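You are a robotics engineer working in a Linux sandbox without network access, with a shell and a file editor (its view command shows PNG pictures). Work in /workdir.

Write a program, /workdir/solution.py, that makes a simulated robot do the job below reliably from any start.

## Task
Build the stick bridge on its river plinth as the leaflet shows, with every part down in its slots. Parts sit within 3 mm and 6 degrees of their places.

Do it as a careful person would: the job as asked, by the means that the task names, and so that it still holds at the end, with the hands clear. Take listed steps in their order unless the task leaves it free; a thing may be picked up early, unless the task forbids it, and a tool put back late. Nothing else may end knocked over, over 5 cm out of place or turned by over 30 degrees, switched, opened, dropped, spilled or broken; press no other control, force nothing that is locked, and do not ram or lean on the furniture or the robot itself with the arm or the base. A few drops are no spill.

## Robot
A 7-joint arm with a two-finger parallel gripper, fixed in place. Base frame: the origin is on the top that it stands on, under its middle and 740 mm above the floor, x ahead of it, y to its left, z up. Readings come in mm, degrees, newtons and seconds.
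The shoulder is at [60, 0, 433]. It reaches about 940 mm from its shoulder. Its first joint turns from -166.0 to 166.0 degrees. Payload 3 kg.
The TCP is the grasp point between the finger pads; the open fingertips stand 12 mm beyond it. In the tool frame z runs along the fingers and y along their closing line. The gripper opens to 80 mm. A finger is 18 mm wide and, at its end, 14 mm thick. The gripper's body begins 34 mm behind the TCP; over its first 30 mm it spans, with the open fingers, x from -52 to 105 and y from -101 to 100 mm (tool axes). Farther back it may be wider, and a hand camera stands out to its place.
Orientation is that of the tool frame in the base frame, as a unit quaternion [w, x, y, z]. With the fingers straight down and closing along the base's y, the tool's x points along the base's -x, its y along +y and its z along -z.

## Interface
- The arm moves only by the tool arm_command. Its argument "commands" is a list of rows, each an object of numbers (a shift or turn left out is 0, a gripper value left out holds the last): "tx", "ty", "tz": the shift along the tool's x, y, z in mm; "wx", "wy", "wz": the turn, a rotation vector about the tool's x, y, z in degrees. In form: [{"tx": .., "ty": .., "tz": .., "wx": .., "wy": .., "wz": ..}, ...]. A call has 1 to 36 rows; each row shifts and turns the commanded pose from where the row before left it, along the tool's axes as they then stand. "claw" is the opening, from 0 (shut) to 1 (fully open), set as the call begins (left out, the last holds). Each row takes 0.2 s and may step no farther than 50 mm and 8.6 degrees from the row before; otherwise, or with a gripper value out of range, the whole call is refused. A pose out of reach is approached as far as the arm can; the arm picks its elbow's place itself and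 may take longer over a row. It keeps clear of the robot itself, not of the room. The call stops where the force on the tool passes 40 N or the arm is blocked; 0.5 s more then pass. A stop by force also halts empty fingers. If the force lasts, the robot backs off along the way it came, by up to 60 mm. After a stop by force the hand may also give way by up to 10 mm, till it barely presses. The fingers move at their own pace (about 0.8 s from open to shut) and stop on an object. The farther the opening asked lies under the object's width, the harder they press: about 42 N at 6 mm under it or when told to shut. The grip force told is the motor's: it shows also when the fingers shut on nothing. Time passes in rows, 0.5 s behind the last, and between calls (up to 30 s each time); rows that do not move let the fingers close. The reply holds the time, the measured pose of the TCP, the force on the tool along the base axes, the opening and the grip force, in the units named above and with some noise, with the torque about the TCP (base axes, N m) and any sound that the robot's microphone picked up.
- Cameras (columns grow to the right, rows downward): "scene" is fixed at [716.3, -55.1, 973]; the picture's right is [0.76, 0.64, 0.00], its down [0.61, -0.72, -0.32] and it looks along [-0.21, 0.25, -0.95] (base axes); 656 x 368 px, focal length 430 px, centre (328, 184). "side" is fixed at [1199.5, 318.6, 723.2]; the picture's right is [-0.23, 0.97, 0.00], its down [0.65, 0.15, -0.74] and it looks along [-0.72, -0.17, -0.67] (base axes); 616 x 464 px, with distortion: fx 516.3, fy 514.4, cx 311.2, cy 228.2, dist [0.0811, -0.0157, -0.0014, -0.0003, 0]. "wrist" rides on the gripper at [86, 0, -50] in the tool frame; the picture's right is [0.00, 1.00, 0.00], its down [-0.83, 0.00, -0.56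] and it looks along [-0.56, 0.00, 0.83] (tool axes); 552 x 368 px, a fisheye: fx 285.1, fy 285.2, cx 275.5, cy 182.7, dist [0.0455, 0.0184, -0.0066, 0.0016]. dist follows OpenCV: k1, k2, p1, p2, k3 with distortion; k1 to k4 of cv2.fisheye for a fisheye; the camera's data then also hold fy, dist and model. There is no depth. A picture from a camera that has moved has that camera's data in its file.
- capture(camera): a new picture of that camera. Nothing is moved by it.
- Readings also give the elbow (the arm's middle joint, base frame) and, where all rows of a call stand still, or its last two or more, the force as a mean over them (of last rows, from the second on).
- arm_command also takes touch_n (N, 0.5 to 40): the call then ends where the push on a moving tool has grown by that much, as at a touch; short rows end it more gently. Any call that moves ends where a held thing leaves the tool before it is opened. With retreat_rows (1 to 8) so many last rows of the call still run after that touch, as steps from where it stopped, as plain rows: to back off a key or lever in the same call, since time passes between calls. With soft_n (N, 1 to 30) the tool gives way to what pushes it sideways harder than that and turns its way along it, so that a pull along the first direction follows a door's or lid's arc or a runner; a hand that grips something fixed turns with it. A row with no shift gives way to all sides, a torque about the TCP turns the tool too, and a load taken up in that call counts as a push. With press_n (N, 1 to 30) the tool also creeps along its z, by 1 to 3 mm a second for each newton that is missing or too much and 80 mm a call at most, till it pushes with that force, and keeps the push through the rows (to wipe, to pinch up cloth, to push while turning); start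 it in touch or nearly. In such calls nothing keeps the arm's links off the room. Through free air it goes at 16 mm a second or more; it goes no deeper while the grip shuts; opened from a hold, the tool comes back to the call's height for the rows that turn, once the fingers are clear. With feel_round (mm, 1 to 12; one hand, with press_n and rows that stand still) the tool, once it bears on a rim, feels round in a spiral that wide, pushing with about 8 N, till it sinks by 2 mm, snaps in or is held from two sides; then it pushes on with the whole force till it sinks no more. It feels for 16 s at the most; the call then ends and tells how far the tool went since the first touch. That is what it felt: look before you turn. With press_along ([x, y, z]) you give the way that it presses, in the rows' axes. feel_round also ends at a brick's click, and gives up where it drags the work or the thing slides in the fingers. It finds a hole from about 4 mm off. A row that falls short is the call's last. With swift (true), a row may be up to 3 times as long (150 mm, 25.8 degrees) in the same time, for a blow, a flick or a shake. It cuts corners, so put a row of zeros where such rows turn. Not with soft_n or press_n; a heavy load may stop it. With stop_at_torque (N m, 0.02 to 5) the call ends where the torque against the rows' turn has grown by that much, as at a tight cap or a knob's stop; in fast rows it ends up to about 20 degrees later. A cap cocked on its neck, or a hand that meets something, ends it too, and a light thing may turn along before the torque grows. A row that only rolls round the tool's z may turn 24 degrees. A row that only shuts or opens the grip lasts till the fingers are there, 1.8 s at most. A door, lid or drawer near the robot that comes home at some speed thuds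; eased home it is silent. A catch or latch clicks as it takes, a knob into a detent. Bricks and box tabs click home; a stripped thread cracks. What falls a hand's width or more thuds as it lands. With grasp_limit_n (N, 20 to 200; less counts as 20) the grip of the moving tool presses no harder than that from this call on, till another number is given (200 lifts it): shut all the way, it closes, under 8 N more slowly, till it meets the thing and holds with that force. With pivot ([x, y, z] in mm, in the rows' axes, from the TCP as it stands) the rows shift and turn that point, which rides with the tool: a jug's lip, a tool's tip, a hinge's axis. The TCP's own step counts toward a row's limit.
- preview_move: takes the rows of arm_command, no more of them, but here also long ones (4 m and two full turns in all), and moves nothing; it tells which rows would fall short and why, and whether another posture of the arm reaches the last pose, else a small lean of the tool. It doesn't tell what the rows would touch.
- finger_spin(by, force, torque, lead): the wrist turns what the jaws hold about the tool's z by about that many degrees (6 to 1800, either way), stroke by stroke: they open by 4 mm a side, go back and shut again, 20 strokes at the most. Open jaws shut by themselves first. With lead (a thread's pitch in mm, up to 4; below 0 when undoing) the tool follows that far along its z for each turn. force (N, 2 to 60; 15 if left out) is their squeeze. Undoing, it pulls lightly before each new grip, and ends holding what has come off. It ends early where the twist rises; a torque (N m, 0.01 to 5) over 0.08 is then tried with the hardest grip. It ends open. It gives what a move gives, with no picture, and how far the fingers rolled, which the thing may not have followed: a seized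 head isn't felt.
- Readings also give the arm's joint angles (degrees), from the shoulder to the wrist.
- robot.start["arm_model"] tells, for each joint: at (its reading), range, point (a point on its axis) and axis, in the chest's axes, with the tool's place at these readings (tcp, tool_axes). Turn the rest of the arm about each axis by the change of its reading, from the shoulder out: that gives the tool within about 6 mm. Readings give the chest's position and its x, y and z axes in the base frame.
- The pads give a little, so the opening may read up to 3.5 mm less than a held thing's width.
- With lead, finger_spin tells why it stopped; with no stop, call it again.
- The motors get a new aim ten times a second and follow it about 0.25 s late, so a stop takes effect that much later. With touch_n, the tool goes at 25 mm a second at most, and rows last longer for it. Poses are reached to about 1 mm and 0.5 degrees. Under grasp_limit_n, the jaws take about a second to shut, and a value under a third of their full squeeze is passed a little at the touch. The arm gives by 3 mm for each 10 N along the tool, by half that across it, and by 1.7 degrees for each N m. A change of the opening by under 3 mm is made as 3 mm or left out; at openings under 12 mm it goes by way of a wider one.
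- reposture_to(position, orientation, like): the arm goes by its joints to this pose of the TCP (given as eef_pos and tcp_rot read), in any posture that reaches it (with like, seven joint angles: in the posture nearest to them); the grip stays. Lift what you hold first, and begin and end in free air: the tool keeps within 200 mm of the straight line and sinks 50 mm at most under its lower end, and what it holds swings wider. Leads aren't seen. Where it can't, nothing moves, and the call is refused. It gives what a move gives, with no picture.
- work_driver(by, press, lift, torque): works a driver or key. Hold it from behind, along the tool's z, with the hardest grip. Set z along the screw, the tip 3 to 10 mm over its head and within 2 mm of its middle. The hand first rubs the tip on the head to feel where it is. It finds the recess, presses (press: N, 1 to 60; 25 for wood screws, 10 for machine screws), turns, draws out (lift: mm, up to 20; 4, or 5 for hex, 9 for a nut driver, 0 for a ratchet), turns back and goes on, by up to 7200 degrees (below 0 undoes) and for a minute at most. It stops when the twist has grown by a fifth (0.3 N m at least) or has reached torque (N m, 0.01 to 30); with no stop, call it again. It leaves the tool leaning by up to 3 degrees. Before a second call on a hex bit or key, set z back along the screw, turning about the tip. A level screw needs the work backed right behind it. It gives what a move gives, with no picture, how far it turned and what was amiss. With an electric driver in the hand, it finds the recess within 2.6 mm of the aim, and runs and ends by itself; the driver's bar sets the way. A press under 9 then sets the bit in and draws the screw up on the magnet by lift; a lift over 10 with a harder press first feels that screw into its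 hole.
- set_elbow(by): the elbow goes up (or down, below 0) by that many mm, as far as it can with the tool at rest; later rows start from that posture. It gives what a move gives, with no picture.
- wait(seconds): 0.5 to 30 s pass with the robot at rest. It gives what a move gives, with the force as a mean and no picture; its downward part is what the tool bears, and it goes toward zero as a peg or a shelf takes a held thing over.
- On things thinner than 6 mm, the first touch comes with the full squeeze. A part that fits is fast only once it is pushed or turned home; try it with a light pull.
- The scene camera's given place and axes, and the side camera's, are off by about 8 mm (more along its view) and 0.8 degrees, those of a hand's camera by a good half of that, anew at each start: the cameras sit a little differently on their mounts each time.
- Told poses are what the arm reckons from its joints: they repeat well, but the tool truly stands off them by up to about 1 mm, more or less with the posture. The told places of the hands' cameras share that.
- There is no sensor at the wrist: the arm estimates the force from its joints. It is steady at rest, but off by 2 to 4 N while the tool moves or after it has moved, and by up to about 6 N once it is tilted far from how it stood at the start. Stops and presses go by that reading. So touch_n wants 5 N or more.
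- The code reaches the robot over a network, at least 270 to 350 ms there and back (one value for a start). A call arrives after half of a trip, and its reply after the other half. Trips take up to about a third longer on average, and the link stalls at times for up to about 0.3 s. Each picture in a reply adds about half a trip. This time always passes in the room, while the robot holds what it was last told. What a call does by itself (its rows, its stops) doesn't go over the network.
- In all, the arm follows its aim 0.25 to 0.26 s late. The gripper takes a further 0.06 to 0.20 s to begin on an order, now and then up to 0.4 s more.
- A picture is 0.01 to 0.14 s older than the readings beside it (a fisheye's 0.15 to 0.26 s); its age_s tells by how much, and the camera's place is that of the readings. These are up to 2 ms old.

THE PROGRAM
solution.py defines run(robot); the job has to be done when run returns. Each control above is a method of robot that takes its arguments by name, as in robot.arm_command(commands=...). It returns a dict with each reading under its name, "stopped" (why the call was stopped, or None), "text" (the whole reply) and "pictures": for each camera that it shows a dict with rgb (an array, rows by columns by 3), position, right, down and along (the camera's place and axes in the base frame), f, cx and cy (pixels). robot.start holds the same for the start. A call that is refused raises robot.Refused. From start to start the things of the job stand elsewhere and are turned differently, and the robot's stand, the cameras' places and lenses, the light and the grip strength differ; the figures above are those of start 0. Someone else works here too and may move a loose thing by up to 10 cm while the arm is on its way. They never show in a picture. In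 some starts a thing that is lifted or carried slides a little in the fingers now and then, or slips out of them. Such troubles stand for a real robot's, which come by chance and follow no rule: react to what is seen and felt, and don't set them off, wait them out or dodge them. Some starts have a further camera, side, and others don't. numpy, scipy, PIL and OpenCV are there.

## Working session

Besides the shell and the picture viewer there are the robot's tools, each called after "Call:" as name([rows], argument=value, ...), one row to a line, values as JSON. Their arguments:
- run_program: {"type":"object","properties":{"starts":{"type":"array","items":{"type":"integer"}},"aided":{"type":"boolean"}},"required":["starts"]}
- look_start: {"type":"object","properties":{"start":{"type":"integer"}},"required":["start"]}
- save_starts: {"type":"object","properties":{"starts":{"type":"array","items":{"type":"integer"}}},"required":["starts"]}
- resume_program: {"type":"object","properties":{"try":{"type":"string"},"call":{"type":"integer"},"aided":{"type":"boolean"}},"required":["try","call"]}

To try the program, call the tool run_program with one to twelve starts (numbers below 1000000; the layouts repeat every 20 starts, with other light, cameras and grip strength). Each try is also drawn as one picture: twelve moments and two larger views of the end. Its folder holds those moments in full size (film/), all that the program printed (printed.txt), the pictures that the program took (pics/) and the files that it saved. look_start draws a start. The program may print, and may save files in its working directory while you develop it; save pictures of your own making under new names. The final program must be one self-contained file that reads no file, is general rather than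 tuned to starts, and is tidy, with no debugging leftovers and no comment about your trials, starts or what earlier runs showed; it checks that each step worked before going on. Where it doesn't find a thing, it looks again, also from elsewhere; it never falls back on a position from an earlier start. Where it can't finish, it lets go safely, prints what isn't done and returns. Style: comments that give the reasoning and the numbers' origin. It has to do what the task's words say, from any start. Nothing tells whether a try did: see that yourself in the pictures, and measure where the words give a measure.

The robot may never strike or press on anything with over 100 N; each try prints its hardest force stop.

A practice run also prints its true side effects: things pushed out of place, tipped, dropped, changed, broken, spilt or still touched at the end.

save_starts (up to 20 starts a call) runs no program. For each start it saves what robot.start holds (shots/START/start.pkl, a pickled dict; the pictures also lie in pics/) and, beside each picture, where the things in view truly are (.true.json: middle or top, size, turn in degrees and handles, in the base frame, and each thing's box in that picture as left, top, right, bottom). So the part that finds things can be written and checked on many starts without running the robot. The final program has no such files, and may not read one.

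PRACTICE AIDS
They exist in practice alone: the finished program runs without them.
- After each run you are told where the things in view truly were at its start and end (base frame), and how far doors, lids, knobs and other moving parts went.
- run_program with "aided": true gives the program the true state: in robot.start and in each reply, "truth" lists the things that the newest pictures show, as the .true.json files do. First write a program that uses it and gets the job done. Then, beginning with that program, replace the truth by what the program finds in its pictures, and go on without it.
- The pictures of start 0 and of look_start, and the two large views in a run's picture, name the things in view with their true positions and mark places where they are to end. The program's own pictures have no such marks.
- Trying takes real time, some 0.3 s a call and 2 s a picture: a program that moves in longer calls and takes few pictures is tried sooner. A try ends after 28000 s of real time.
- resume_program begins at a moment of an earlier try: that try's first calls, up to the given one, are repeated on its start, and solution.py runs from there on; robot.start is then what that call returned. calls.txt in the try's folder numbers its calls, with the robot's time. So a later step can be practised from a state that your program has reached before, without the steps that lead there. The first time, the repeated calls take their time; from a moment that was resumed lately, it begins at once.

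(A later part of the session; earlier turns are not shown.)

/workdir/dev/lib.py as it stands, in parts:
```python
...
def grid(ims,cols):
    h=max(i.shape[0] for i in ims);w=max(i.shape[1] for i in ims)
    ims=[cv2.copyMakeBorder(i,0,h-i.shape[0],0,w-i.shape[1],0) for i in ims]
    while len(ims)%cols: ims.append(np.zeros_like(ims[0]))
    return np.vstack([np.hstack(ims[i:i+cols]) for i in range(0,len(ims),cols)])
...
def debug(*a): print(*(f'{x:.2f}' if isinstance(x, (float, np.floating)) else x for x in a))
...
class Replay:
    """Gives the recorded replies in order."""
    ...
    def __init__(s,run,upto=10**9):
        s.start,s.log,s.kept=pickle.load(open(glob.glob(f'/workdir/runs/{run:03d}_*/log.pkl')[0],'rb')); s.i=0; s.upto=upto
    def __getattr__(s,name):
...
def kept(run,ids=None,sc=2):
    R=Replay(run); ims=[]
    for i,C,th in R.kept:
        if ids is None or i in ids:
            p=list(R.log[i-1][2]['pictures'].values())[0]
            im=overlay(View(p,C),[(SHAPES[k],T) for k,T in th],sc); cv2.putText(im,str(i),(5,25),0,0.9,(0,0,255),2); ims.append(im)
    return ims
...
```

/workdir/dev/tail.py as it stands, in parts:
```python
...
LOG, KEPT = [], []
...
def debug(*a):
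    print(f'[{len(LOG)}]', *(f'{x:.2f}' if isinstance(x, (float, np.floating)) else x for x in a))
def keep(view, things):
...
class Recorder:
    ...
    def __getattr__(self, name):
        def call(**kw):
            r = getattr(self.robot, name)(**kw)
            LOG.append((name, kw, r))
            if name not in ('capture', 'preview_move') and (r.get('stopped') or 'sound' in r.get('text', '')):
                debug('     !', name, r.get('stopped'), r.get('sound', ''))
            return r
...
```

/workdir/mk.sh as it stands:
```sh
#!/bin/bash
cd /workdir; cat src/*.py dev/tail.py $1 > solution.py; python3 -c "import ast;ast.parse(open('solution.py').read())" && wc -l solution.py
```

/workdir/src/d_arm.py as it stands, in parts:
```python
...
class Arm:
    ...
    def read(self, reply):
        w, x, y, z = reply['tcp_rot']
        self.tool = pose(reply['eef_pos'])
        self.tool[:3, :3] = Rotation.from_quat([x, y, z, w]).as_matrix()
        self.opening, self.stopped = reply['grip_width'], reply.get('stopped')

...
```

View /tmp/v.png

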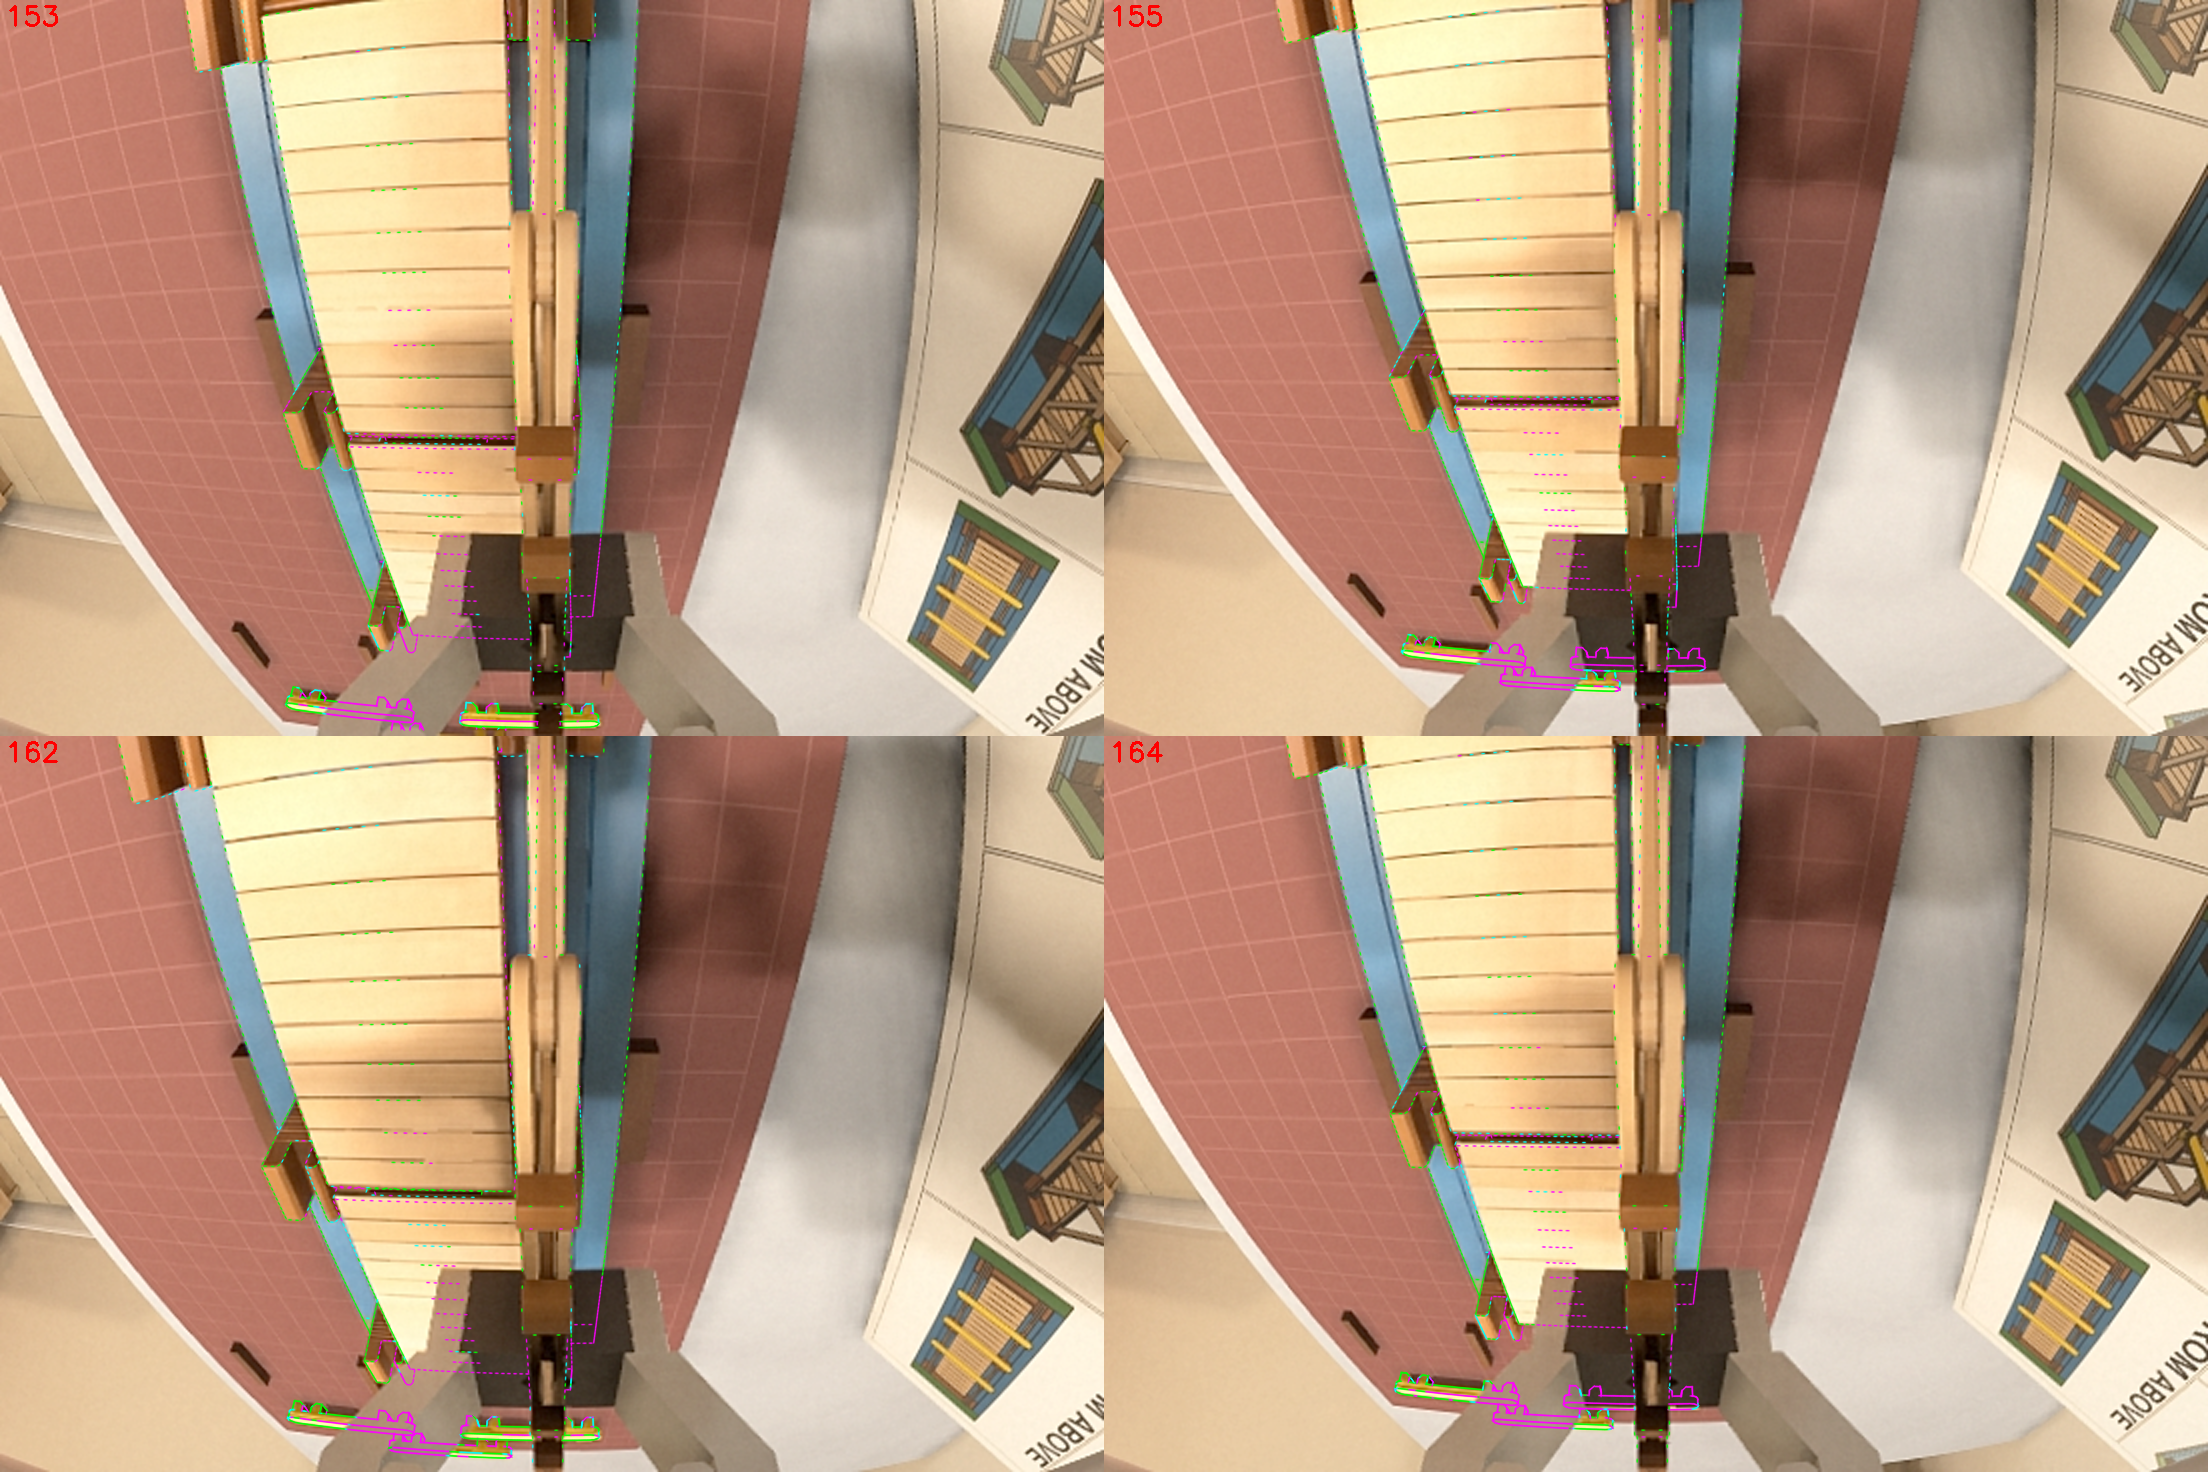

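Call:
run_program(starts=[0,1,9,11,15,5])

```text
start 0: the program ran to its end; ended at 316 s after 126 calls; force stops 0; side effects: tb pier1 is still touched; picture: runs/011_start0/film.png
truly, at the start (base frame, mm): bridge pier middle [489.0, 77.0, 39.0], turned 135.0 degrees; bridge pier middle [573.0, 162.0, 39.0], turned 135.0 degrees; bridge pier middle [658.0, 247.0, 39.0], turned 135.0 degrees; road deck middle [718.0, 325.0, 31.0], turned 135.0 degrees; road deck middle [617.0, 427.0, 31.0], turned 135.0 degrees; side truss middle [358.0, 74.0, 57.0], turned 135.0 degrees; side truss middle [312.0, 28.0, 57.0], turned 135.0 degrees; cross tie middle [766.0, 383.0, 26.0], turned 45.0 degrees; cross tie middle [674.0, 475.0, 26.0], turned 45.0 degrees; cross tie middle [755.0, 464.0, 26.0], turned 45.0 degrees
truly, at the end (base frame, mm): bridge pier middle [401.0, 173.0, 43.0], turned -135.0 degrees; bridge pier middle [481.0, 253.0, 160.0], turned -135.0 degrees; bridge pier middle [658.0, 247.0, 39.0], turned 135.0 degrees; road deck middle [718.0, 325.0, 31.0], turned 135.0 degrees; road deck middle [617.0, 427.0, 31.0], turned 135.0 degrees; side truss middle [358.0, 74.0, 57.0], turned 135.0 degrees; side truss middle [312.0, 28.0, 57.0], turned 135.0 degrees; cross tie middle [766.0, 383.0, 26.0], turned 45.0 degrees; cross tie middle [674.0, 475.0, 26.0], turned 45.0 degrees; cross tie middle [755.0, 464.0, 26.0], turned 45.0 degrees; river plinth middle [482.0, 253.0, 25.0], turned 45.0 degrees; red craft board middle [513.0, 222.0, 18.0], turned 45.0 degrees; stick bridge leaflet middle [253.0, 444.0, 133.0], turned 42.0 degrees
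 -0.12] 0.97
[76]   placed pier at (-114, 0, 4) of the plinth [ 0.31 -0.24 -0.35  0.11 -1.06 -0.15] 0.79
[77] TAKE pier at (574, 161, 19) for pier at (0, 0, 4) of the plinth 0 0 0 0
[80]   close look [ 1.63  0.61  0.3   0.14  0.09 -0.31] 0.81
[86]   gripped 21.60 [ 0.63  0.   -0.1  -0.36 -0.31  0.02]
[90]   registered [-0.66  0.26 -0.15  0.07 -0.03 -0.13] 0.85
[90]   in hand [ 0.23  0.46  0.42 -0.29 -0.03  0.13] 0.89
[96]      ! arm_command stopped in row 1: the force on the tool changed by as much as was asked; the commanded pose now lies on the row's line, as far along as the tool got 
[96]   pushed to [ 0.08  0.06 -4.59  0.21  0.    0.09]
[97]   registered [-0.29 -0.1   0.09  0.09 -0.04 -0.25] 0.87
[97]   in hand [ 0.13  0.01  0.02 -0.09  0.16  0.01] 0.91
[97]   seat [-0.4   0.    4.13] [-0.08  0.3   4.55]
[99]   registered [-0.17 -0.34 -0.15  0.08 -0.04 -0.25] 0.84
[99]   in hand [-0.12 -0.01 -0.04  0.08 -0.16  0.02] 0.88
[105]      ! arm_command stopped in row 1: the force on the tool changed by as much as was asked; the commanded pose now lies on the row's line, as far along as the tool got 
[105]   pushed to [-0.12 -0.02 -5.01 -0.34 -0.04 -0.1 ]
[106]   registered [-0.42 -0.52  0.04  0.08 -0.04 -0.27] 0.86
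[106]   in hand [ 0.07  0.03 -0.03 -0.06  0.01 -0.01] 0.89
[106]   seat [ 0.03 -0.06  4.69] [0.4  0.43 5.02]
[108]   registered [-0.36 -0.28  0.03  0.08 -0.06 -0.28] 0.86
[108]   in hand [-0.04 -0.03  0.03  0.06  0.02  0.04] 0.89
[114]      ! arm_command stopped in row 1: the force on the tool changed by as much as was asked; the commanded pose now lies on the row's line, as far along as the tool got 
[114]   pushed to [ 0.16 -0.03 -4.73  0.17  0.02 -0.2 ]
[115]   registered [-0.47 -0.5   0.04  0.1  -0.07 -0.07] 0.88
[115]   in hand [ 0.06  0.03 -0.07 -0.06 -0.05 -0.02] 0.89
[115]   seat [0.25 0.03 4.71] [0.35 0.11 4.86]
[117]   registered [-0.39 -0.85  0.    0.07 -0.08 -0.02] 0.86
[117]   in hand [-0.05 -0.03  0.09  0.08  0.07  0.05] 0.90
[123]      ! arm_command stopped in row 1: the force on the tool changed by as much as was asked; the commanded pose now lies on the row's line, as far along as the tool got 
[123]   pushed to [ 0.27 -0.24 -4.83 -0.03  0.1   0.1 ]
[124]   registered [-0.41 -0.67 -0.13  0.07 -0.05 -0.08] 0.87
[124]   in hand [ 0.04  0.02 -0.04 -0.08  0.11  0.  ] 0.92
[124]   seat [ 0.35 -0.42  4.69] [ 0.55 -0.11  5.31]
Not done: the pier at (0, 0, 4) of the plinth doesn't go in
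calls 126 pictures 30 previews 14 t [316.2] cpu 190

start 1: the program ran to its end; ended at 292 s after 210 calls; force stops 0; side effects: tb truss1 is still touched; picture: runs/011_start1/film.png
truly, at the start (base frame, mm): bridge pier middle [466.0, 453.0, 39.0], turned -45.0 degrees; bridge pier middle [381.0, 368.0, 39.0], turned -45.0 degrees; bridge pier middle [296.0, 284.0, 39.0], turned -45.0 degrees; road deck middle [236.0, 205.0, 31.0], turned -45.0 degrees; road deck middle [338.0, 103.0, 31.0], turned -45.0 degrees; side truss middle [597.0, 457.0, 57.0], turned -45.0 degrees; side truss middle [643.0, 503.0, 57.0], turned -45.0 degrees; cross tie middle [189.0, 148.0, 26.0], turned -135.0 degrees; cross tie middle [281.0, 56.0, 26.0], turned -135.0 degrees; cross tie middle [199.0, 66.0, 26.0], turned -135.0 degrees; river plinth middle [473.0, 276.0, 25.0], turned -135.0 degrees; red craft board middle [441.0, 308.0, 18.0], turned -135.0 degrees; stick bridge leaflet middle [761.0, 169.0, 133.0], turned -132.0 degrees
truly, at the end (base frame, mm): bridge pier middle [393.0, 196.0, 43.0], turned 45.0 degrees; bridge pier middle [555.0, 357.0, 43.0], turned -135.0 degrees; bridge pier middle [474.0, 277.0, 43.0], turned 45.0 degrees; road deck middle [434.0, 236.0, 57.0], turned -135.0 degrees; road deck middle [515.0, 317.0, 57.0], turned -135.0 degrees; side truss middle [498.0, 254.0, 83.0], turned -135.0 degrees; side truss middle [452.0, 300.0, 202.0], turned -135.0 degrees; cross tie middle [189.0, 148.0, 26.0], turned -135.0 degrees; cross tie middle [281.0, 56.0, 26.0], turned -135.0 degrees; cross tie middle [199.0, 66.0, 26.0], turned -135.0 degrees; river plinth middle [474.0, 277.0, 25.0], turned -135.0 degrees; red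 craft board middle [441.0, 308.0, 18.0], turned -135.0 degrees; stick bridge leaflet middle [761.0, 169.0, 133.0], turned -132.0 degrees
 (0, 33, 34) of the plinth [ 0.83  0.27  1.15  0.3  -0.68 -0.08] 0.68
[167] TAKE truss at (643, 504, 28) for truss at (0, -33, 34) of the plinth 180 -28.50 0 0
[170]   close look [ 0.39 -1.01  0.17  0.16  0.02  0.02] 0.77
[174]   gripped 5.00 [-0.48 -0.32 -0.26  0.05 -0.41 -0.31]
[178]   registered [-0.26  1.15 -1.35  0.06 -0.06 -0.32] 0.55
[178]   in hand [ 0.32 -0.01 -0.5   0.21  0.54 -0.34] 0.89
[184]      ! arm_command stopped in row 1: the force on the tool changed by as much as was asked; the commanded pose now lies on the row's line, as far along as the tool got 
[184]   pushed to [ 0.92  0.1  -4.75  0.25  0.1   0.09]
[185]   registered [ 0.    1.7  -1.34  0.01 -0.07 -0.02] 0.58
[185]   in hand [ 0.01 -0.05  0.02 -0.45 -0.67 -0.09] 0.83
[185]   seat [-1.28 -1.77  3.64] [-0.06 -0.1   6.36]
[187]   registered [ 0.06  1.58 -1.46  0.07 -0.1  -0.15] 0.59
[187]   in hand [-0.08 -0.01  0.06  0.04 -0.04  0.09] 0.85
[189]      ! arm_command stopped in row 1: the force on the tool changed by as much as was asked; the commanded pose now lies on the row's line, as far along as the tool got 
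[189]   pushed to [-0.32 -0.28 -5.76 -0.08  0.1   0.3 ]
[190]   registered [-0.24  1.25 -1.74  0.03 -0.19 -0.  ] 0.58
[190]   in hand [ 0.05  0.02 -0.04 -0.09  0.03 -0.07] 0.87
[190]   seat [-0.07 -0.31  5.88] [1.28 1.02 6.21]
[192]   registered [-0.32  1.58 -1.3   0.08 -0.07 -0.12] 0.55
[192]   in hand [-0.05 -0.01  0.03  0.13 -0.05  0.02] 0.87
[198]      ! arm_command stopped in row 1: the force on the tool changed by as much as was asked; the commanded pose now lies on the row's line, as far along as the tool got 
[198]   pushed to [ -0.28  -0.63 -10.3    0.22  -0.21  -0.12]
[199]   registered [ 0.84  1.61 -1.53  0.16 -0.14 -0.16] 0.69
[199]   in hand [ 0.06  0.01 -0.02 -0.08  0.05  0.07] 0.90
[199]   seat [-0.67 -0.34 10.34] [-0.4  -0.27 10.91]
[201]   registered [-0.01  1.65 -1.47  0.1  -0.13 -0.05] 0.62
[201]   in hand [-0.09 -0.    0.07  0.04 -0.1   0.02] 0.88
[207]      ! arm_command stopped in row 1: the force on the tool changed by as much as was asked; the commanded pose now lies on the row's line, as far along as the tool got 
[207]   pushed to [ 0.73  0.71 -4.44  0.07  0.    0.03]
[208]   registered [-0.62  1.54 -1.06  0.03 -0.06  0.16] 0.51
[208]   in hand [ 0.09  0.03 -0.09  0.09  0.11 -0.03] 0.90
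[208]   seat [-0.71 -0.54  3.99] [0.21 0.33 4.27]
Not done: the truss at (0, -33, 34) of the plinth doesn't go in
calls 210 pictures 43 previews 12 t [291.9] cpu 29

start 9: the program ran to its end; ended at 383 s after 298 calls; force stops 0; side effects: none; picture: runs/011_start9/film.png
truly, at the start (base frame, mm): bridge pier middle [391.0, 300.0, 39.0], turned 180.0 degrees; bridge pier middle [391.0, 420.0, 39.0], turned 180.0 degrees; bridge pier middle [391.0, 540.0, 39.0], turned 180.0 degrees; road deck middle [378.0, 638.0, 31.0], turned 180.0 degrees; road deck middle [234.0, 638.0, 31.0], turned 180.0 degrees; side truss middle [301.0, 205.0, 57.0], turned 180.0 degrees; side truss middle [301.0, 140.0, 57.0], turned 180.0 degrees; cross tie middle [371.0, 712.0, 26.0], turned 90.0 degrees; cross tie middle [241.0, 712.0, 26.0], turned 90.0 degrees; cross tie middle [306.0, 762.0, 26.0], turned 90.0 degrees; stick bridge leaflet middle [-5.0, 470.0, 133.0], turned 83.0 degrees; river plinth middle [261.0, 420.0, 25.0], turned 90.0 degrees; red craft board middle [306.0, 420.0, 18.0], turned 90.0 degrees
truly, at the end (base frame, mm): bridge pier middle [262.0, 307.0, 43.0], turned -90.0 degrees; bridge pier middle [262.0, 421.0, 43.0], turned -90.0 degrees; bridge pier middle [262.0, 535.0, 43.0], turned -90.0 degrees; road deck middle [262.0, 478.0, 57.0], turned 90.0 degrees; road deck middle [262.0, 364.0, 57.0], turned 91.0 degrees; side truss middle [229.0, 421.0, 83.0], turned -90.0 degrees; side truss middle [295.0, 421.0, 83.0], turned 90.0 degrees; cross tie middle [262.0, 365.0, 114.0], turned 90.0 degrees; cross tie middle [262.0, 422.0, 114.0], turned 90.0 degrees; cross tie middle [262.0, 479.0, 114.0], turned 90.0 degrees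; river plinth middle [262.0, 421.0, 25.0], turned 90.0 degrees; red craft board middle [306.0, 420.0, 18.0], turned 90.0 degrees; stick bridge leaflet middle [-5.0, 470.0, 133.0], turned 83.0 degrees
red [ 1.6   0.43  0.89 -0.01  0.1  -0.08] 0.69
[242]   in hand [-0.07  0.01  0.11  0.09 -0.15  0.14] 0.91
[242]   seat [-0.68  0.09 -0.51] [-0.62  0.43 -0.37]
[245]   registered [ 1.62  0.65  0.78 -0.12  0.13 -0.  ] 0.68
[245]   placed tie at (-57, 0, 88) of the plinth [ 0.65 -0.27 -0.47 -0.25  0.21  0.05] 0.98
[246] TAKE tie at (373, 712, 19) for tie at (57, 0, 88) of the plinth 0 10 0 0
[249]   close look [-2.89 -3.94 -0.01 -0.    0.   -0.09] 0.20
[249] RETRY moved: tie at (373, 712, 19)
[256]   candidate tie 0.90 [343.05 -42.67  -0.63  -0.11   0.11  89.92] 0.93
[256] parts tie at (306, 763, 19)
[257] TAKE tie at (306, 763, 19) for tie at (57, 0, 88) of the plinth 0 10 20 15
[260]   close look [ 0.48  0.48  0.04  0.02 -0.    0.  ] 0.89
[263]   gripped 11.00 [ 0.04  0.21  0.11  0.03 -0.02 -0.12]
[267]   registered [0.48 0.09 0.26 0.08 0.12 0.07] 0.78
[267]   in hand [-1.09  0.52 -1.26 -0.17  1.16  0.41] 1.00
[269]   registered [0.19 0.24 0.13 0.07 0.13 0.05] 0.79
[269]   in hand [ 0.01 -0.    0.12 -0.06 -0.44  0.01] 1.00
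[275]      ! arm_command stopped in row 1: the force on the tool changed by as much as was asked; the commanded pose now lies on the row's line, as far along as the tool got 
[275]   pushed to [ 1.6  -0.64 -2.16  0.01  0.01  0.25]
[276]   registered [ 0.22  0.26  0.15 -0.04  0.11  0.07] 0.78
[276]   in hand [ 0.06  0.01  0.17  0.04 -0.84  0.02] 1.00
[276]   seat [0.55 0.41 1.55] [0.81 0.79 3.01]
[278]   registered [0.31 0.6  0.41 0.05 0.13 0.08] 0.77
[278]   in hand [-0.01  0.01 -0.12  0.02  0.34  0.01] 1.00
[284]      ! arm_command stopped in row 1: the force on the tool changed by as much as was asked; the commanded pose now lies on the row's line, as far along as the tool got 
[284]   pushed to [ 1.15 -0.06 -2.21  0.23 -0.15  0.11]
[285]   registered [ 0.55  0.46  0.11 -0.08  0.13  0.05] 0.76
[285]   in hand [-0.02  0.01  0.02  0.    0.23  0.08] 1.00
[285]   seat [0.06 0.2  2.6 ] [0.1  0.3  2.92]
[287]   registered [ 0.38  0.56  0.31 -0.05  0.14  0.1 ] 0.77
[287]   in hand [ 0.07 -0.   -0.15 -0.05 -0.04 -0.03] 1.00
[293]   pushed to [ 0.33 -0.11 -0.11 -0.04  0.3  -0.07]
[294]   registered [0.79 0.49 0.19 0.01 0.3  0.08] 0.76
[294]   in hand [-0.1   0.01  0.16 -0.01  0.04  0.01] 1.00
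[294]   seat [-0.19  0.08 -0.2 ] [-0.06  0.23  0.63]
[297]   registered [ 0.4   0.72  0.25 -0.06  0.1   0.1 ] 0.75
[297]   placed tie at (57, 0, 88) of the plinth [ 0.08 -0.18  0.11 -0.06  0.56 -0.01] 1.00
calls 298 pictures 63 previews 17 t [382.6] cpu 35

start 11: the program ran to its end; ended at 255 s after 187 calls; force stops 0; side effects: tb truss0 is still touched; picture: runs/011_start11/film.png
truly, at the start (base frame, mm): bridge pier middle [441.0, 300.0, 39.0], turned 180.0 degrees; bridge pier middle [441.0, 420.0, 39.0], turned 180.0 degrees; bridge pier middle [441.0, 540.0, 39.0], turned 180.0 degrees; road deck middle [428.0, 638.0, 31.0], turned 180.0 degrees; road deck middle [284.0, 638.0, 31.0], turned 180.0 degrees; side truss middle [351.0, 205.0, 57.0], turned 180.0 degrees; side truss middle [351.0, 140.0, 57.0], turned 180.0 degrees; cross tie middle [421.0, 712.0, 26.0], turned 90.0 degrees; cross tie middle [291.0, 712.0, 26.0], turned 90.0 degrees; cross tie middle [356.0, 762.0, 26.0], turned 90.0 degrees; river plinth middle [311.0, 420.0, 25.0], turned 90.0 degrees; red craft board middle [356.0, 420.0, 18.0], turned 90.0 degrees; stick bridge leaflet middle [33.0, 508.0, 133.0], turned 91.0 degrees
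truly, at the end (base frame, mm): bridge pier middle [311.0, 306.0, 43.0], turned -90.0 degrees; bridge pier middle [311.0, 421.0, 43.0], turned -90.0 degrees; bridge pier middle [311.0, 534.0, 43.0], turned -90.0 degrees; road deck middle [311.0, 477.0, 57.0], turned 89.0 degrees; road deck middle [310.0, 363.0, 57.0], turned 90.0 degrees; side truss middle [278.0, 423.0, 204.0], turned -90.0 degrees; side truss middle [351.0, 140.0, 57.0], turned 180.0 degrees; cross tie middle [421.0, 712.0, 26.0], turned 90.0 degrees; cross tie middle [291.0, 712.0, 26.0], turned 90.0 degrees; cross tie middle [356.0, 762.0, 26.0], turned 90.0 degrees; river plinth middle [311.0, 420.0, 25.0], turned 90.0 degrees; red craft board middle [356.0, 420.0, 18.0], turned 90.0 degrees; stick bridge leaflet middle [33.0, 508.0, 133.0], turned 91.0 degrees
truss at (0, 33, 34) of the plinth 180 -28.50 0 0
[140]   close look [ 0.97 -0.85 -0.03  0.1  -0.01 -0.01] 0.78
[145]   gripped 5.20 [-0.19  0.26 -0.29  0.04 -0.36  0.44]
[149]   registered [ 0.04  0.51 -0.02  0.03 -0.03 -0.14] 0.78
[149]   in hand [ 2.38  0.54 -0.89  0.    2.79  0.08] 0.87
[151]   registered [-0.04  0.59  0.04  0.03 -0.01 -0.17] 0.79
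[151]   in hand [-0.3   0.01  0.14 -0.01 -0.15  0.04] 0.88
[157]      ! arm_command stopped in row 1: the force on the tool changed by as much as was asked; the commanded pose now lies on the row's line, as far along as the tool got 
[157]   pushed to [ 0.01  0.41 -5.42  0.08 -0.17  0.07]
[158]   registered [-0.48  0.43 -0.35  0.03 -0.09 -0.39] 0.77
[158]   in hand [-0.4  -0.04  0.19 -0.13 -0.16  0.12] 0.85
[158]   seat [-0.22  0.24  4.96] [0.1  0.73 6.68]
[160]   registered [-0.39  0.62  0.03  0.06 -0.07 -0.45] 0.75
[160]   in hand [ 0.34 -0.02 -0.17 -0.03  0.17 -0.01] 0.86
[166]      ! arm_command stopped in row 1: the force on the tool changed by as much as was asked; the commanded pose now lies on the row's line, as far along as the tool got 
[166]   pushed to [ 0.19 -0.21 -5.53 -0.23  0.11  0.14]
[167]   registered [-0.55  0.47 -0.33  0.07 -0.08 -0.33] 0.70
[167]   in hand [-0.71 -0.02  0.41 -0.05 -0.35  0.05] 0.87
[167]   seat [-0.54  0.38  4.98] [0.97 0.78 6.28]
[169]   registered [-0.55  0.48 -0.52  0.08 -0.07 -0.39] 0.65
[169]   in hand [ 0.51 -0.04 -0.29  0.04  0.27 -0.  ] 0.86
[175]      ! arm_command stopped in row 1: the force on the tool changed by as much as was asked; the commanded pose now lies on the row's line, as far along as the tool got 
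[175]   pushed to [-0.97 -0.02 -5.81 -0.16 -0.03  0.17]
[176]   registered [-0.69  0.67 -0.39  0.05 -0.08 -0.37] 0.66
[176]   in hand [-0.43  0.11  0.23 -0.09 -0.23 -0.06] 0.90
[176]   seat [-0.45  0.92  5.09] [0.24 1.23 6.17]
[178]   registered [-0.66  0.33 -0.59  0.06 -0.06 -0.38] 0.64
[178]   in hand [-0.3  -0.06  0.21  0.05 -0.11  0.08] 0.88
[184]      ! arm_command stopped in row 1: the force on the tool changed by as much as was asked; the commanded pose now lies on the row's line, as far along as the tool got 
[184]   pushed to [ 0.48  0.32 -5.34  0.12  0.1   0.04]
[185]   registered [-0.49  0.74 -0.52  0.1  -0.05 -0.32] 0.59
[185]   in hand [-0.8   0.11  0.23 -0.    0.41 -0.1 ] 0.89
[185]   seat [-0.7  -0.98  3.49] [-0.54 -0.23  6.07]
Not done: the truss at (0, 33, 34) of the plinth doesn't go in
calls 187 pictures 39 previews 8 t [255.3] cpu 26

start 15: the program ran to its end; ended at 109 s after 34 calls; force stops 0; side effects: none; picture: runs/011_start15/film.png
truly, at the start (base frame, mm): bridge pier middle [650.0, 291.0, 39.0], turned -90.0 degrees; bridge pier middle [530.0, 291.0, 39.0], turned -90.0 degrees; bridge pier middle [410.0, 291.0, 39.0], turned -90.0 degrees; road deck middle [312.0, 278.0, 31.0], turned -90.0 degrees; road deck middle [312.0, 134.0, 31.0], turned -90.0 degrees; side truss middle [745.0, 201.0, 57.0], turned -90.0 degrees; side truss middle [810.0, 201.0, 57.0], turned -90.0 degrees; cross tie middle [238.0, 271.0, 26.0], turned 180.0 degrees; cross tie middle [238.0, 141.0, 26.0], turned -180.0 degrees; cross tie middle [188.0, 206.0, 26.0], turned 180.0 degrees; stick bridge leaflet middle [576.0, -114.0, 133.0], turned 168.0 degrees; river plinth middle [530.0, 161.0, 25.0], turned -180.0 degrees
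truly, at the end (base frame, mm): bridge pier middle [650.0, 291.0, 39.0], turned -90.0 degrees; bridge pier middle [530.0, 291.0, 39.0], turned -90.0 degrees; bridge pier middle [410.0, 291.0, 39.0], turned -90.0 degrees; road deck middle [312.0, 278.0, 31.0], turned -90.0 degrees; road deck middle [312.0, 134.0, 31.0], turned -90.0 degrees; side truss middle [745.0, 201.0, 57.0], turned -90.0 degrees; side truss middle [810.0, 201.0, 57.0], turned -90.0 degrees; cross tie middle [238.0, 271.0, 26.0], turned 180.0 degrees; cross tie middle [238.0, 141.0, 26.0], turned -180.0 degrees; cross tie middle [188.0, 206.0, 26.0], turned 180.0 degrees; river plinth middle [530.0, 161.0, 25.0], turned -180.0 degrees; red craft board middle [530.0, 206.0, 18.0], turned -180.0 degrees; stick bridge leaflet middle [576.0, -114.0, 133.0], turned 168.0 degrees
[19]   candidate truss 0.45 [-100.75 -117.14    4.91   -0.19   -0.34    0.55] 0.15
[19]   candidate truss 0.77 [-215.02  -45.35   -0.77   -0.66   -0.62   89.85] 0.38
[19]   candidate truss 0.52 [-281.93  -44.99   -1.67   -0.65   -0.61   89.69] 0.26
[19]   candidate truss 0.48 [ 419.4   -44.41   -0.69   -0.02    0.01 -174.25] 0.05
[19]   candidate truss 0.47 [-214.91   11.65   -0.84   -0.69   -0.57   89.87] 0.32
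[19]   candidate truss 0.45 [-102.32 -126.08   -1.57   -0.16   -0.43    0.55] 0.16
[23]   candidate pier 0.88 [ 120.   -129.78    0.02   -0.1    -0.19  179.99] 0.50
[23]   candidate truss 0.95 [-214.56  -40.01    8.11   -0.25   -0.45   89.86] 0.46
[23]   candidate truss 0.72 [-281.47  -39.86    7.74    1.02    0.67   89.68] 0.40
[23]   candidate truss 0.61 [ -57.5  -119.31    3.63   -0.43    0.22   -0.58] 0.16
[23]   candidate truss 0.58 [-214.44   16.72    8.08   -0.44   -0.31   89.92] 0.38
[23]   candidate truss 0.46 [-214.56  -49.98    8.04   -0.19   -0.57   89.83] 0.36
[23]   candidate truss 0.78 [-215.01  -44.97   -0.95   -0.64   -0.7    89.87] 0.35
[23]   candidate truss 0.56 [-283.04  -44.54   -2.14    0.06   -0.12   89.34] 0.24
[23]   candidate truss 0.48 [ 419.4   -44.41   -0.69   -0.02    0.01 -174.25] 0.05
[23]   candidate truss 0.47 [-214.91   11.86   -0.94   -0.69   -0.58   89.88] 0.31
[23]   candidate truss 0.43 [-215.14  -92.01   -0.89   -0.64   -0.67   89.85] 0.30
[34]      ! arm_command stopped in row 14: the arm was blocked (arm near the robot's body); the commanded pose is now the measured one 
Traceback (most recent call last):
  File "solution.py", line 1190, in run
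    plain_run(Recorder(robot))
    ~~~~~~~~~^^^^^^^^^^^^^^^^^
  File "solution.py", line 1159, in run
    builder.build()
    ~~~~~~~~~~~~~^^
  File "solution.py", line 1141, in build
    self.find_parts(scene.calibrate(scene.find_plinth()))
    ~~~~~~~~~~~~~~~^^^^^^^^^^^^^^^^^^^^^^^^^^^^^^^^^^^^^^
  File "solution.py", line 992, in find_parts
    views += self.look_down(place, count, 170 if self.last_seen else 200)
             ~~~~~~~~~~~~~~^^^^^^^^^^^^^^^^^^^^^^^^^^^^^^^^^^^^^^^^^^^^^^
  File "solution.py", line 977, in look_down
    self.travel(T)
    ~~~~~~~~~~~^^^
  File "solution.py", line 963, in travel
    raise Retry(f'the arm was stopped: {self.arm.stopped}')
<run_path>.Retry: the arm was stopped: stopped in row 14: the arm was blocked (arm near the robot's body); the commanded pose is now the measured one

calls 34 pictures 10 previews 7 t [108.7] cpu 71

start 5: the simulator could not run this start; take another
```

```bash
cd /workdir && sed -n 92,100p runs/011_start0/calls.txt | cut -c1-200; sed -n 154,159p runs/011_start11/calls.txt | cut -c1-200; python3 - <<'E'
import re
s=open('dev/tail.py').read()
s=s.replace("""    print(f'[{len(LOG)}]', *(f'{x:.2f}' if isinstance(x, (float, np.floating)) else x for x in a))""",
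"""    line = [f'[{len(LOG)}]', *(f'{x:.2f}' if isinstance(x, (float, np.floating)) else x for x in a)]
    with open('debug.txt', 'a') as f: print(*line, file=f)
    if str(a[0]).isupper() and a[0] != 'TAKE': print(*line)""")
s=s.replace("debug('     !', name, r.get('stopped'), r.get('sound', ''))","debug('     !', name, str(r.get('stopped'))[:60], r.get('sound', ''), r.get('ft_force'))")
open('dev/tail.py','w').write(s)
s=open('dev/lib.py').read()
s=s.replace("""glob.glob(f'/workdir/runs/{run:03d}_*/log.pkl')[0]""","""glob.glob(f'/workdir/runs/{run:03d}_*/log.pkl' if isinstance(run,int) else f'/workdir/runs/{run}/log.pkl')[0]""")
open('dev/lib.py','w').write(s)
E
cat > /tmp/v.py <<'E'
exec(open('/workdir/dev/lib.py').read())
R=Replay('011_start0')
for i in (95,96,104,105,113,114,122,123):
    n,k,r=R.log[i-1]; print(i,n,r.get('ft_force'),r.get('torque'),r.get('eef_pos'),r['t'])
print(R.log[95][1], R.log[95][2]['text'])
cv2.imwrite('/tmp/v.png',grid([i[200:1104,400:1300] for i in kept('011_start0',[90,97],3)],2))
E
python3 /tmp/v.py
```

```text
92 280.2 s arm_command
93 281.3 s arm_command
94 282.3 s arm_command
95 283.4 s arm_command
96 284.8 s arm_command
97 285.1 s capture
98 286.7 s arm_command
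99 287.1 s capture
100 288.5 s arm_command
154 219.5 s arm_command
155 220.6 s arm_command
156 221.6 s arm_command
157 223.1 s arm_command
158 223.4 s capture
159 225.1 s arm_command
95 arm_command [-2.3, -1.8, 0.3] [0.25, -0.31, -0.02] [481.2, 254.1, 56.5] 283.4
96 arm_command [-1.1, -0.1, 0.3] [0.16, -0.19, -0.2] [481.8, 254.4, 52.0] 284.8
104 arm_command [-0.9, -0.9, 1.5] [0.26, -0.21, -0.05] [482.6, 254.1, 55.3] 292.7
105 arm_command [-0.3, -0.7, 1.8] [0.1, 0.02, -0.04] [482.2, 254.0, 52.4] 294.0
113 arm_command [-1.5, -0.7, 0.6] [0.16, -0.16, 0.01] [482.7, 254.0, 55.4] 302.0
114 arm_command [-1.4, -0.6, 1.3] [0.2, -0.17, -0.06] [482.2, 253.9, 52.3] 303.4
122 arm_command [-0.4, -0.4, 0.3] [0.19, -0.08, -0.21] [481.0, 253.9, 57.0] 311.4
123 arm_command [0.1, -0.5, 1.4] [0.24, -0.01, -0.17] [482.4, 253.4, 52.4] 312.8
{'commands': [{'tx': 0.1432691223534448, 'ty': -0.6789967403394712, 'tz': 11.0934073784208, 'wx': -0.1030372728816427, 'wy': -0.04534678222828468, 'wz': -0.09209398774754064}], 'touch_n': 7} t: 284.8
eef_pos: [481.8, 254.4, 52.0]
tcp_rot: [-0.002, 0.923, -0.386, -0.001]
ft_force: [-1.1, -0.1, 0.3]
torque: [0.16, -0.19, -0.2]
grip_width: 21.6
finger_force: 42.6
joint angles: [6.2, 42.4, 17.4, 128.3, -47.7, 15.5, -68.7]
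elbow: [327.1, 54.1, 613.2]
joints allow a turn about the tool's z of: [270.0, -150.0]
chest position: [-0.1, 0.0, 433.1]
chest axes: [[1.0, 0.0, 0.0], [0.0, 1.0, 0.0], [0.0, 0.0, 1.0]]
stopped in row 1: the force on the tool changed by as much as was asked; the commanded pose now lies on the row's line, as far along as the tool got
```

View /tmp/v.png

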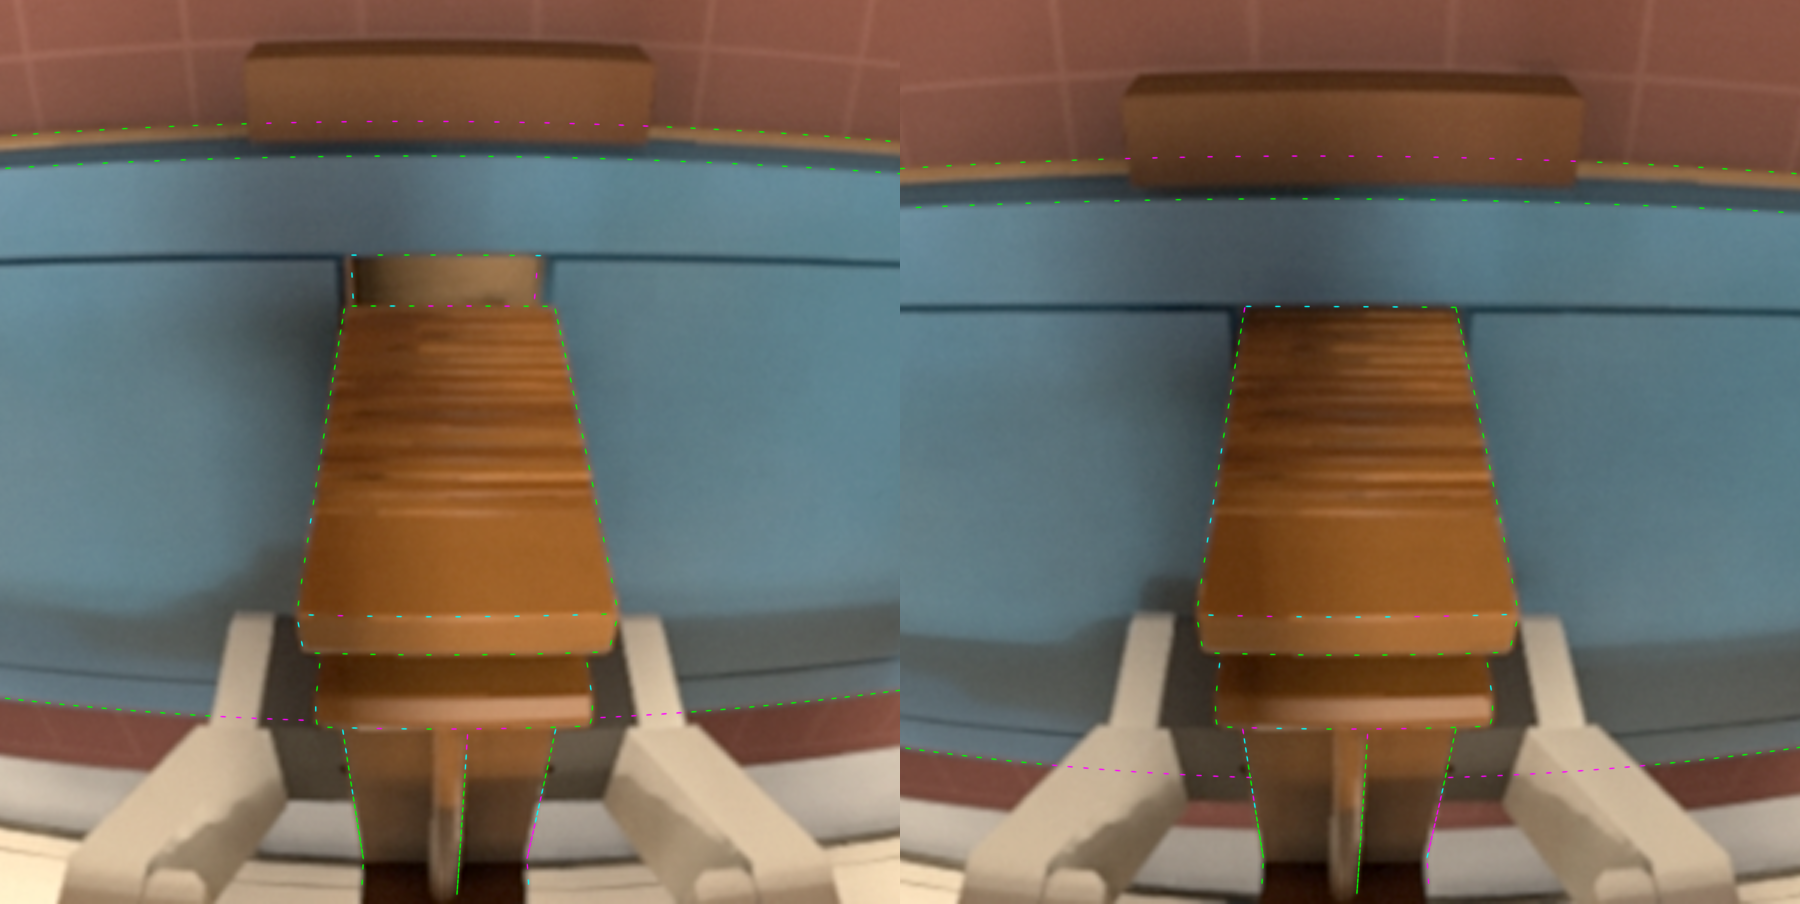

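```bash
cd /workdir && cat > solution.py <<'E'
def run(robot):
    def show(tag, r): print(tag, r['eef_pos'], r['ft_force'], r['torque'], (r['stopped'] or '')[:50])
    show('start', robot.start)
    for k in range(9):
        r = robot.arm_command(commands=[{'tz': 0.75}, {'tz': 0.75}, {}, {}])
        show(k, r)
        if r['ft_force'][2] > 25: break
E
```

```text
(no output)
```

Call:
resume_program(try="011_start0", call=95)

```text
start 0: the program ran to its end; ended at 298 s after 9 calls; force stops 0; side effects: tb pier1 is still touched; picture: runs/012_start0/film.png
truly, at the start (base frame, mm): bridge pier middle [489.0, 77.0, 39.0], turned 135.0 degrees; bridge pier middle [573.0, 162.0, 39.0], turned 135.0 degrees; bridge pier middle [658.0, 247.0, 39.0], turned 135.0 degrees; road deck middle [718.0, 325.0, 31.0], turned 135.0 degrees; road deck middle [617.0, 427.0, 31.0], turned 135.0 degrees; side truss middle [358.0, 74.0, 57.0], turned 135.0 degrees; side truss middle [312.0, 28.0, 57.0], turned 135.0 degrees; cross tie middle [766.0, 383.0, 26.0], turned 45.0 degrees; cross tie middle [674.0, 475.0, 26.0], turned 45.0 degrees; cross tie middle [755.0, 464.0, 26.0], turned 45.0 degrees
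truly, at the end (base frame, mm): bridge pier middle [401.0, 174.0, 43.0], turned -135.0 degrees; bridge pier middle [482.0, 254.0, 43.0], turned -135.0 degrees; bridge pier middle [658.0, 247.0, 39.0], turned 135.0 degrees; road deck middle [718.0, 325.0, 31.0], turned 135.0 degrees; road deck middle [617.0, 427.0, 31.0], turned 135.0 degrees; side truss middle [358.0, 74.0, 57.0], turned 135.0 degrees; side truss middle [312.0, 28.0, 57.0], turned 135.0 degrees; cross tie middle [766.0, 383.0, 26.0], turned 45.0 degrees; cross tie middle [674.0, 475.0, 26.0], turned 45.0 degrees; cross tie middle [755.0, 464.0, 26.0], turned 45.0 degrees; river plinth middle [482.0, 254.0, 25.0], turned 45.0 degrees; red craft board middle [513.0, 222.0, 18.0], turned 45.0 degrees; stick bridge leaflet middle [253.0, 444.0, 133.0], turned 42.0 degrees
start [481.2, 253.9, 56.4] [-2.3, -1.8, 0.3] [0.25, -0.31, -0.02] 
0 [481.5, 254.0, 54.1] [-1.2, -0.3, 0.1] [0.21, -0.23, -0.08] 
1 [481.3, 253.7, 53.0] [-0.7, -0.5, 0.9] [0.28, -0.18, -0.07] 
2 [481.6, 253.9, 52.1] [-1.0, 0.7, 1.5] [0.22, -0.16, -0.06] 
3 [481.4, 254.0, 49.6] [-0.4, -0.7, 1.6] [0.18, -0.1, 0.01] 
4 [481.5, 254.1, 48.4] [-0.2, -1.2, 2.1] [0.29, 0.07, 0.08] 
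5 [481.5, 254.0, 47.1] [-0.1, -2.3, 4.1] [0.32, 0.13, -0.07] 
6 [481.6, 254.1, 47.0] [-0.9, -2.8, 7.0] [0.3, 0.14, -0.09] 
7 [481.8, 254.3, 47.0] [-0.7, -2.3, 11.5] [0.3, 0.16, -0.09] 
8 [481.9, 254.4, 47.0] [-1.2, -2.7, 14.1] [0.29, 0.17, -0.08]
```

```bash
cd /workdir && sed -i 's/range(9)/range(11)/' solution.py
```

```text
(no output)
```

Call:
resume_program(try="011_start11", call=156)

```text
start 11: the program ran to its end; ended at 238 s after 10 calls; force stops 0; side effects: tb truss0 is still touched; picture: runs/013_start11/film.png
truly, at the start (base frame, mm): bridge pier middle [441.0, 300.0, 39.0], turned 180.0 degrees; bridge pier middle [441.0, 420.0, 39.0], turned 180.0 degrees; bridge pier middle [441.0, 540.0, 39.0], turned 180.0 degrees; road deck middle [428.0, 638.0, 31.0], turned 180.0 degrees; road deck middle [284.0, 638.0, 31.0], turned 180.0 degrees; side truss middle [351.0, 205.0, 57.0], turned 180.0 degrees; side truss middle [351.0, 140.0, 57.0], turned 180.0 degrees; cross tie middle [421.0, 712.0, 26.0], turned 90.0 degrees; cross tie middle [291.0, 712.0, 26.0], turned 90.0 degrees; cross tie middle [356.0, 762.0, 26.0], turned 90.0 degrees; river plinth middle [311.0, 420.0, 25.0], turned 90.0 degrees; red craft board middle [356.0, 420.0, 18.0], turned 90.0 degrees; stick bridge leaflet middle [33.0, 508.0, 133.0], turned 91.0 degrees
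truly, at the end (base frame, mm): bridge pier middle [311.0, 307.0, 43.0], turned -90.0 degrees; bridge pier middle [312.0, 421.0, 43.0], turned -90.0 degrees; bridge pier middle [312.0, 535.0, 43.0], turned -90.0 degrees; road deck middle [312.0, 478.0, 57.0], turned 90.0 degrees; road deck middle [312.0, 363.0, 57.0], turned 90.0 degrees; side truss middle [279.0, 427.0, 90.0], turned -90.0 degrees; side truss middle [351.0, 140.0, 57.0], turned 180.0 degrees; cross tie middle [421.0, 712.0, 26.0], turned 90.0 degrees; cross tie middle [291.0, 712.0, 26.0], turned 90.0 degrees; cross tie middle [356.0, 762.0, 26.0], turned 90.0 degrees; river plinth middle [311.0, 421.0, 24.0], turned 90.0 degrees; red craft board middle [356.0, 420.0, 18.0], turned 90.0 degrees; stick bridge leaflet middle [33.0, 508.0, 133.0], turned 91.0 degrees
start [278.4, 394.4, 125.5] [-1.6, -0.2, 2.2] [0.14, -0.13, 0.01] 
0 [278.2, 394.5, 123.8] [-1.4, -0.2, 2.2] [0.1, -0.13, 0.02] 
1 [278.1, 394.6, 121.4] [-1.6, 0.0, 2.1] [0.17, -0.19, 0.07] 
2 [278.1, 394.7, 120.5] [-1.6, 0.3, 1.8] [0.19, -0.29, 0.08] 
3 [277.9, 394.5, 119.1] [-1.5, 0.4, 2.6] [0.12, -0.26, 0.03] 
4 [278.0, 394.6, 118.9] [-2.0, -0.6, 7.2] [0.15, -0.22, 0.05] 
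5 [278.3, 394.8, 118.7] [-2.1, -1.0, 9.8] [0.14, -0.17, 0.04] 
6 [278.9, 395.0, 118.7] [-1.6, -1.5, 15.6] [0.15, -0.22, 0.03] 
7 [278.9, 395.2, 118.6] [-1.8, -1.6, 18.4] [0.08, -0.23, 0.04] 
8 [279.0, 395.5, 118.5] [-2.3, -2.9, 24.3] [0.04, -0.18, 0.05] 
9 [279.1, 395.9, 118.4] [-2.7, -3.3, 27.0] [0.05, -0.17, 0.05]
```

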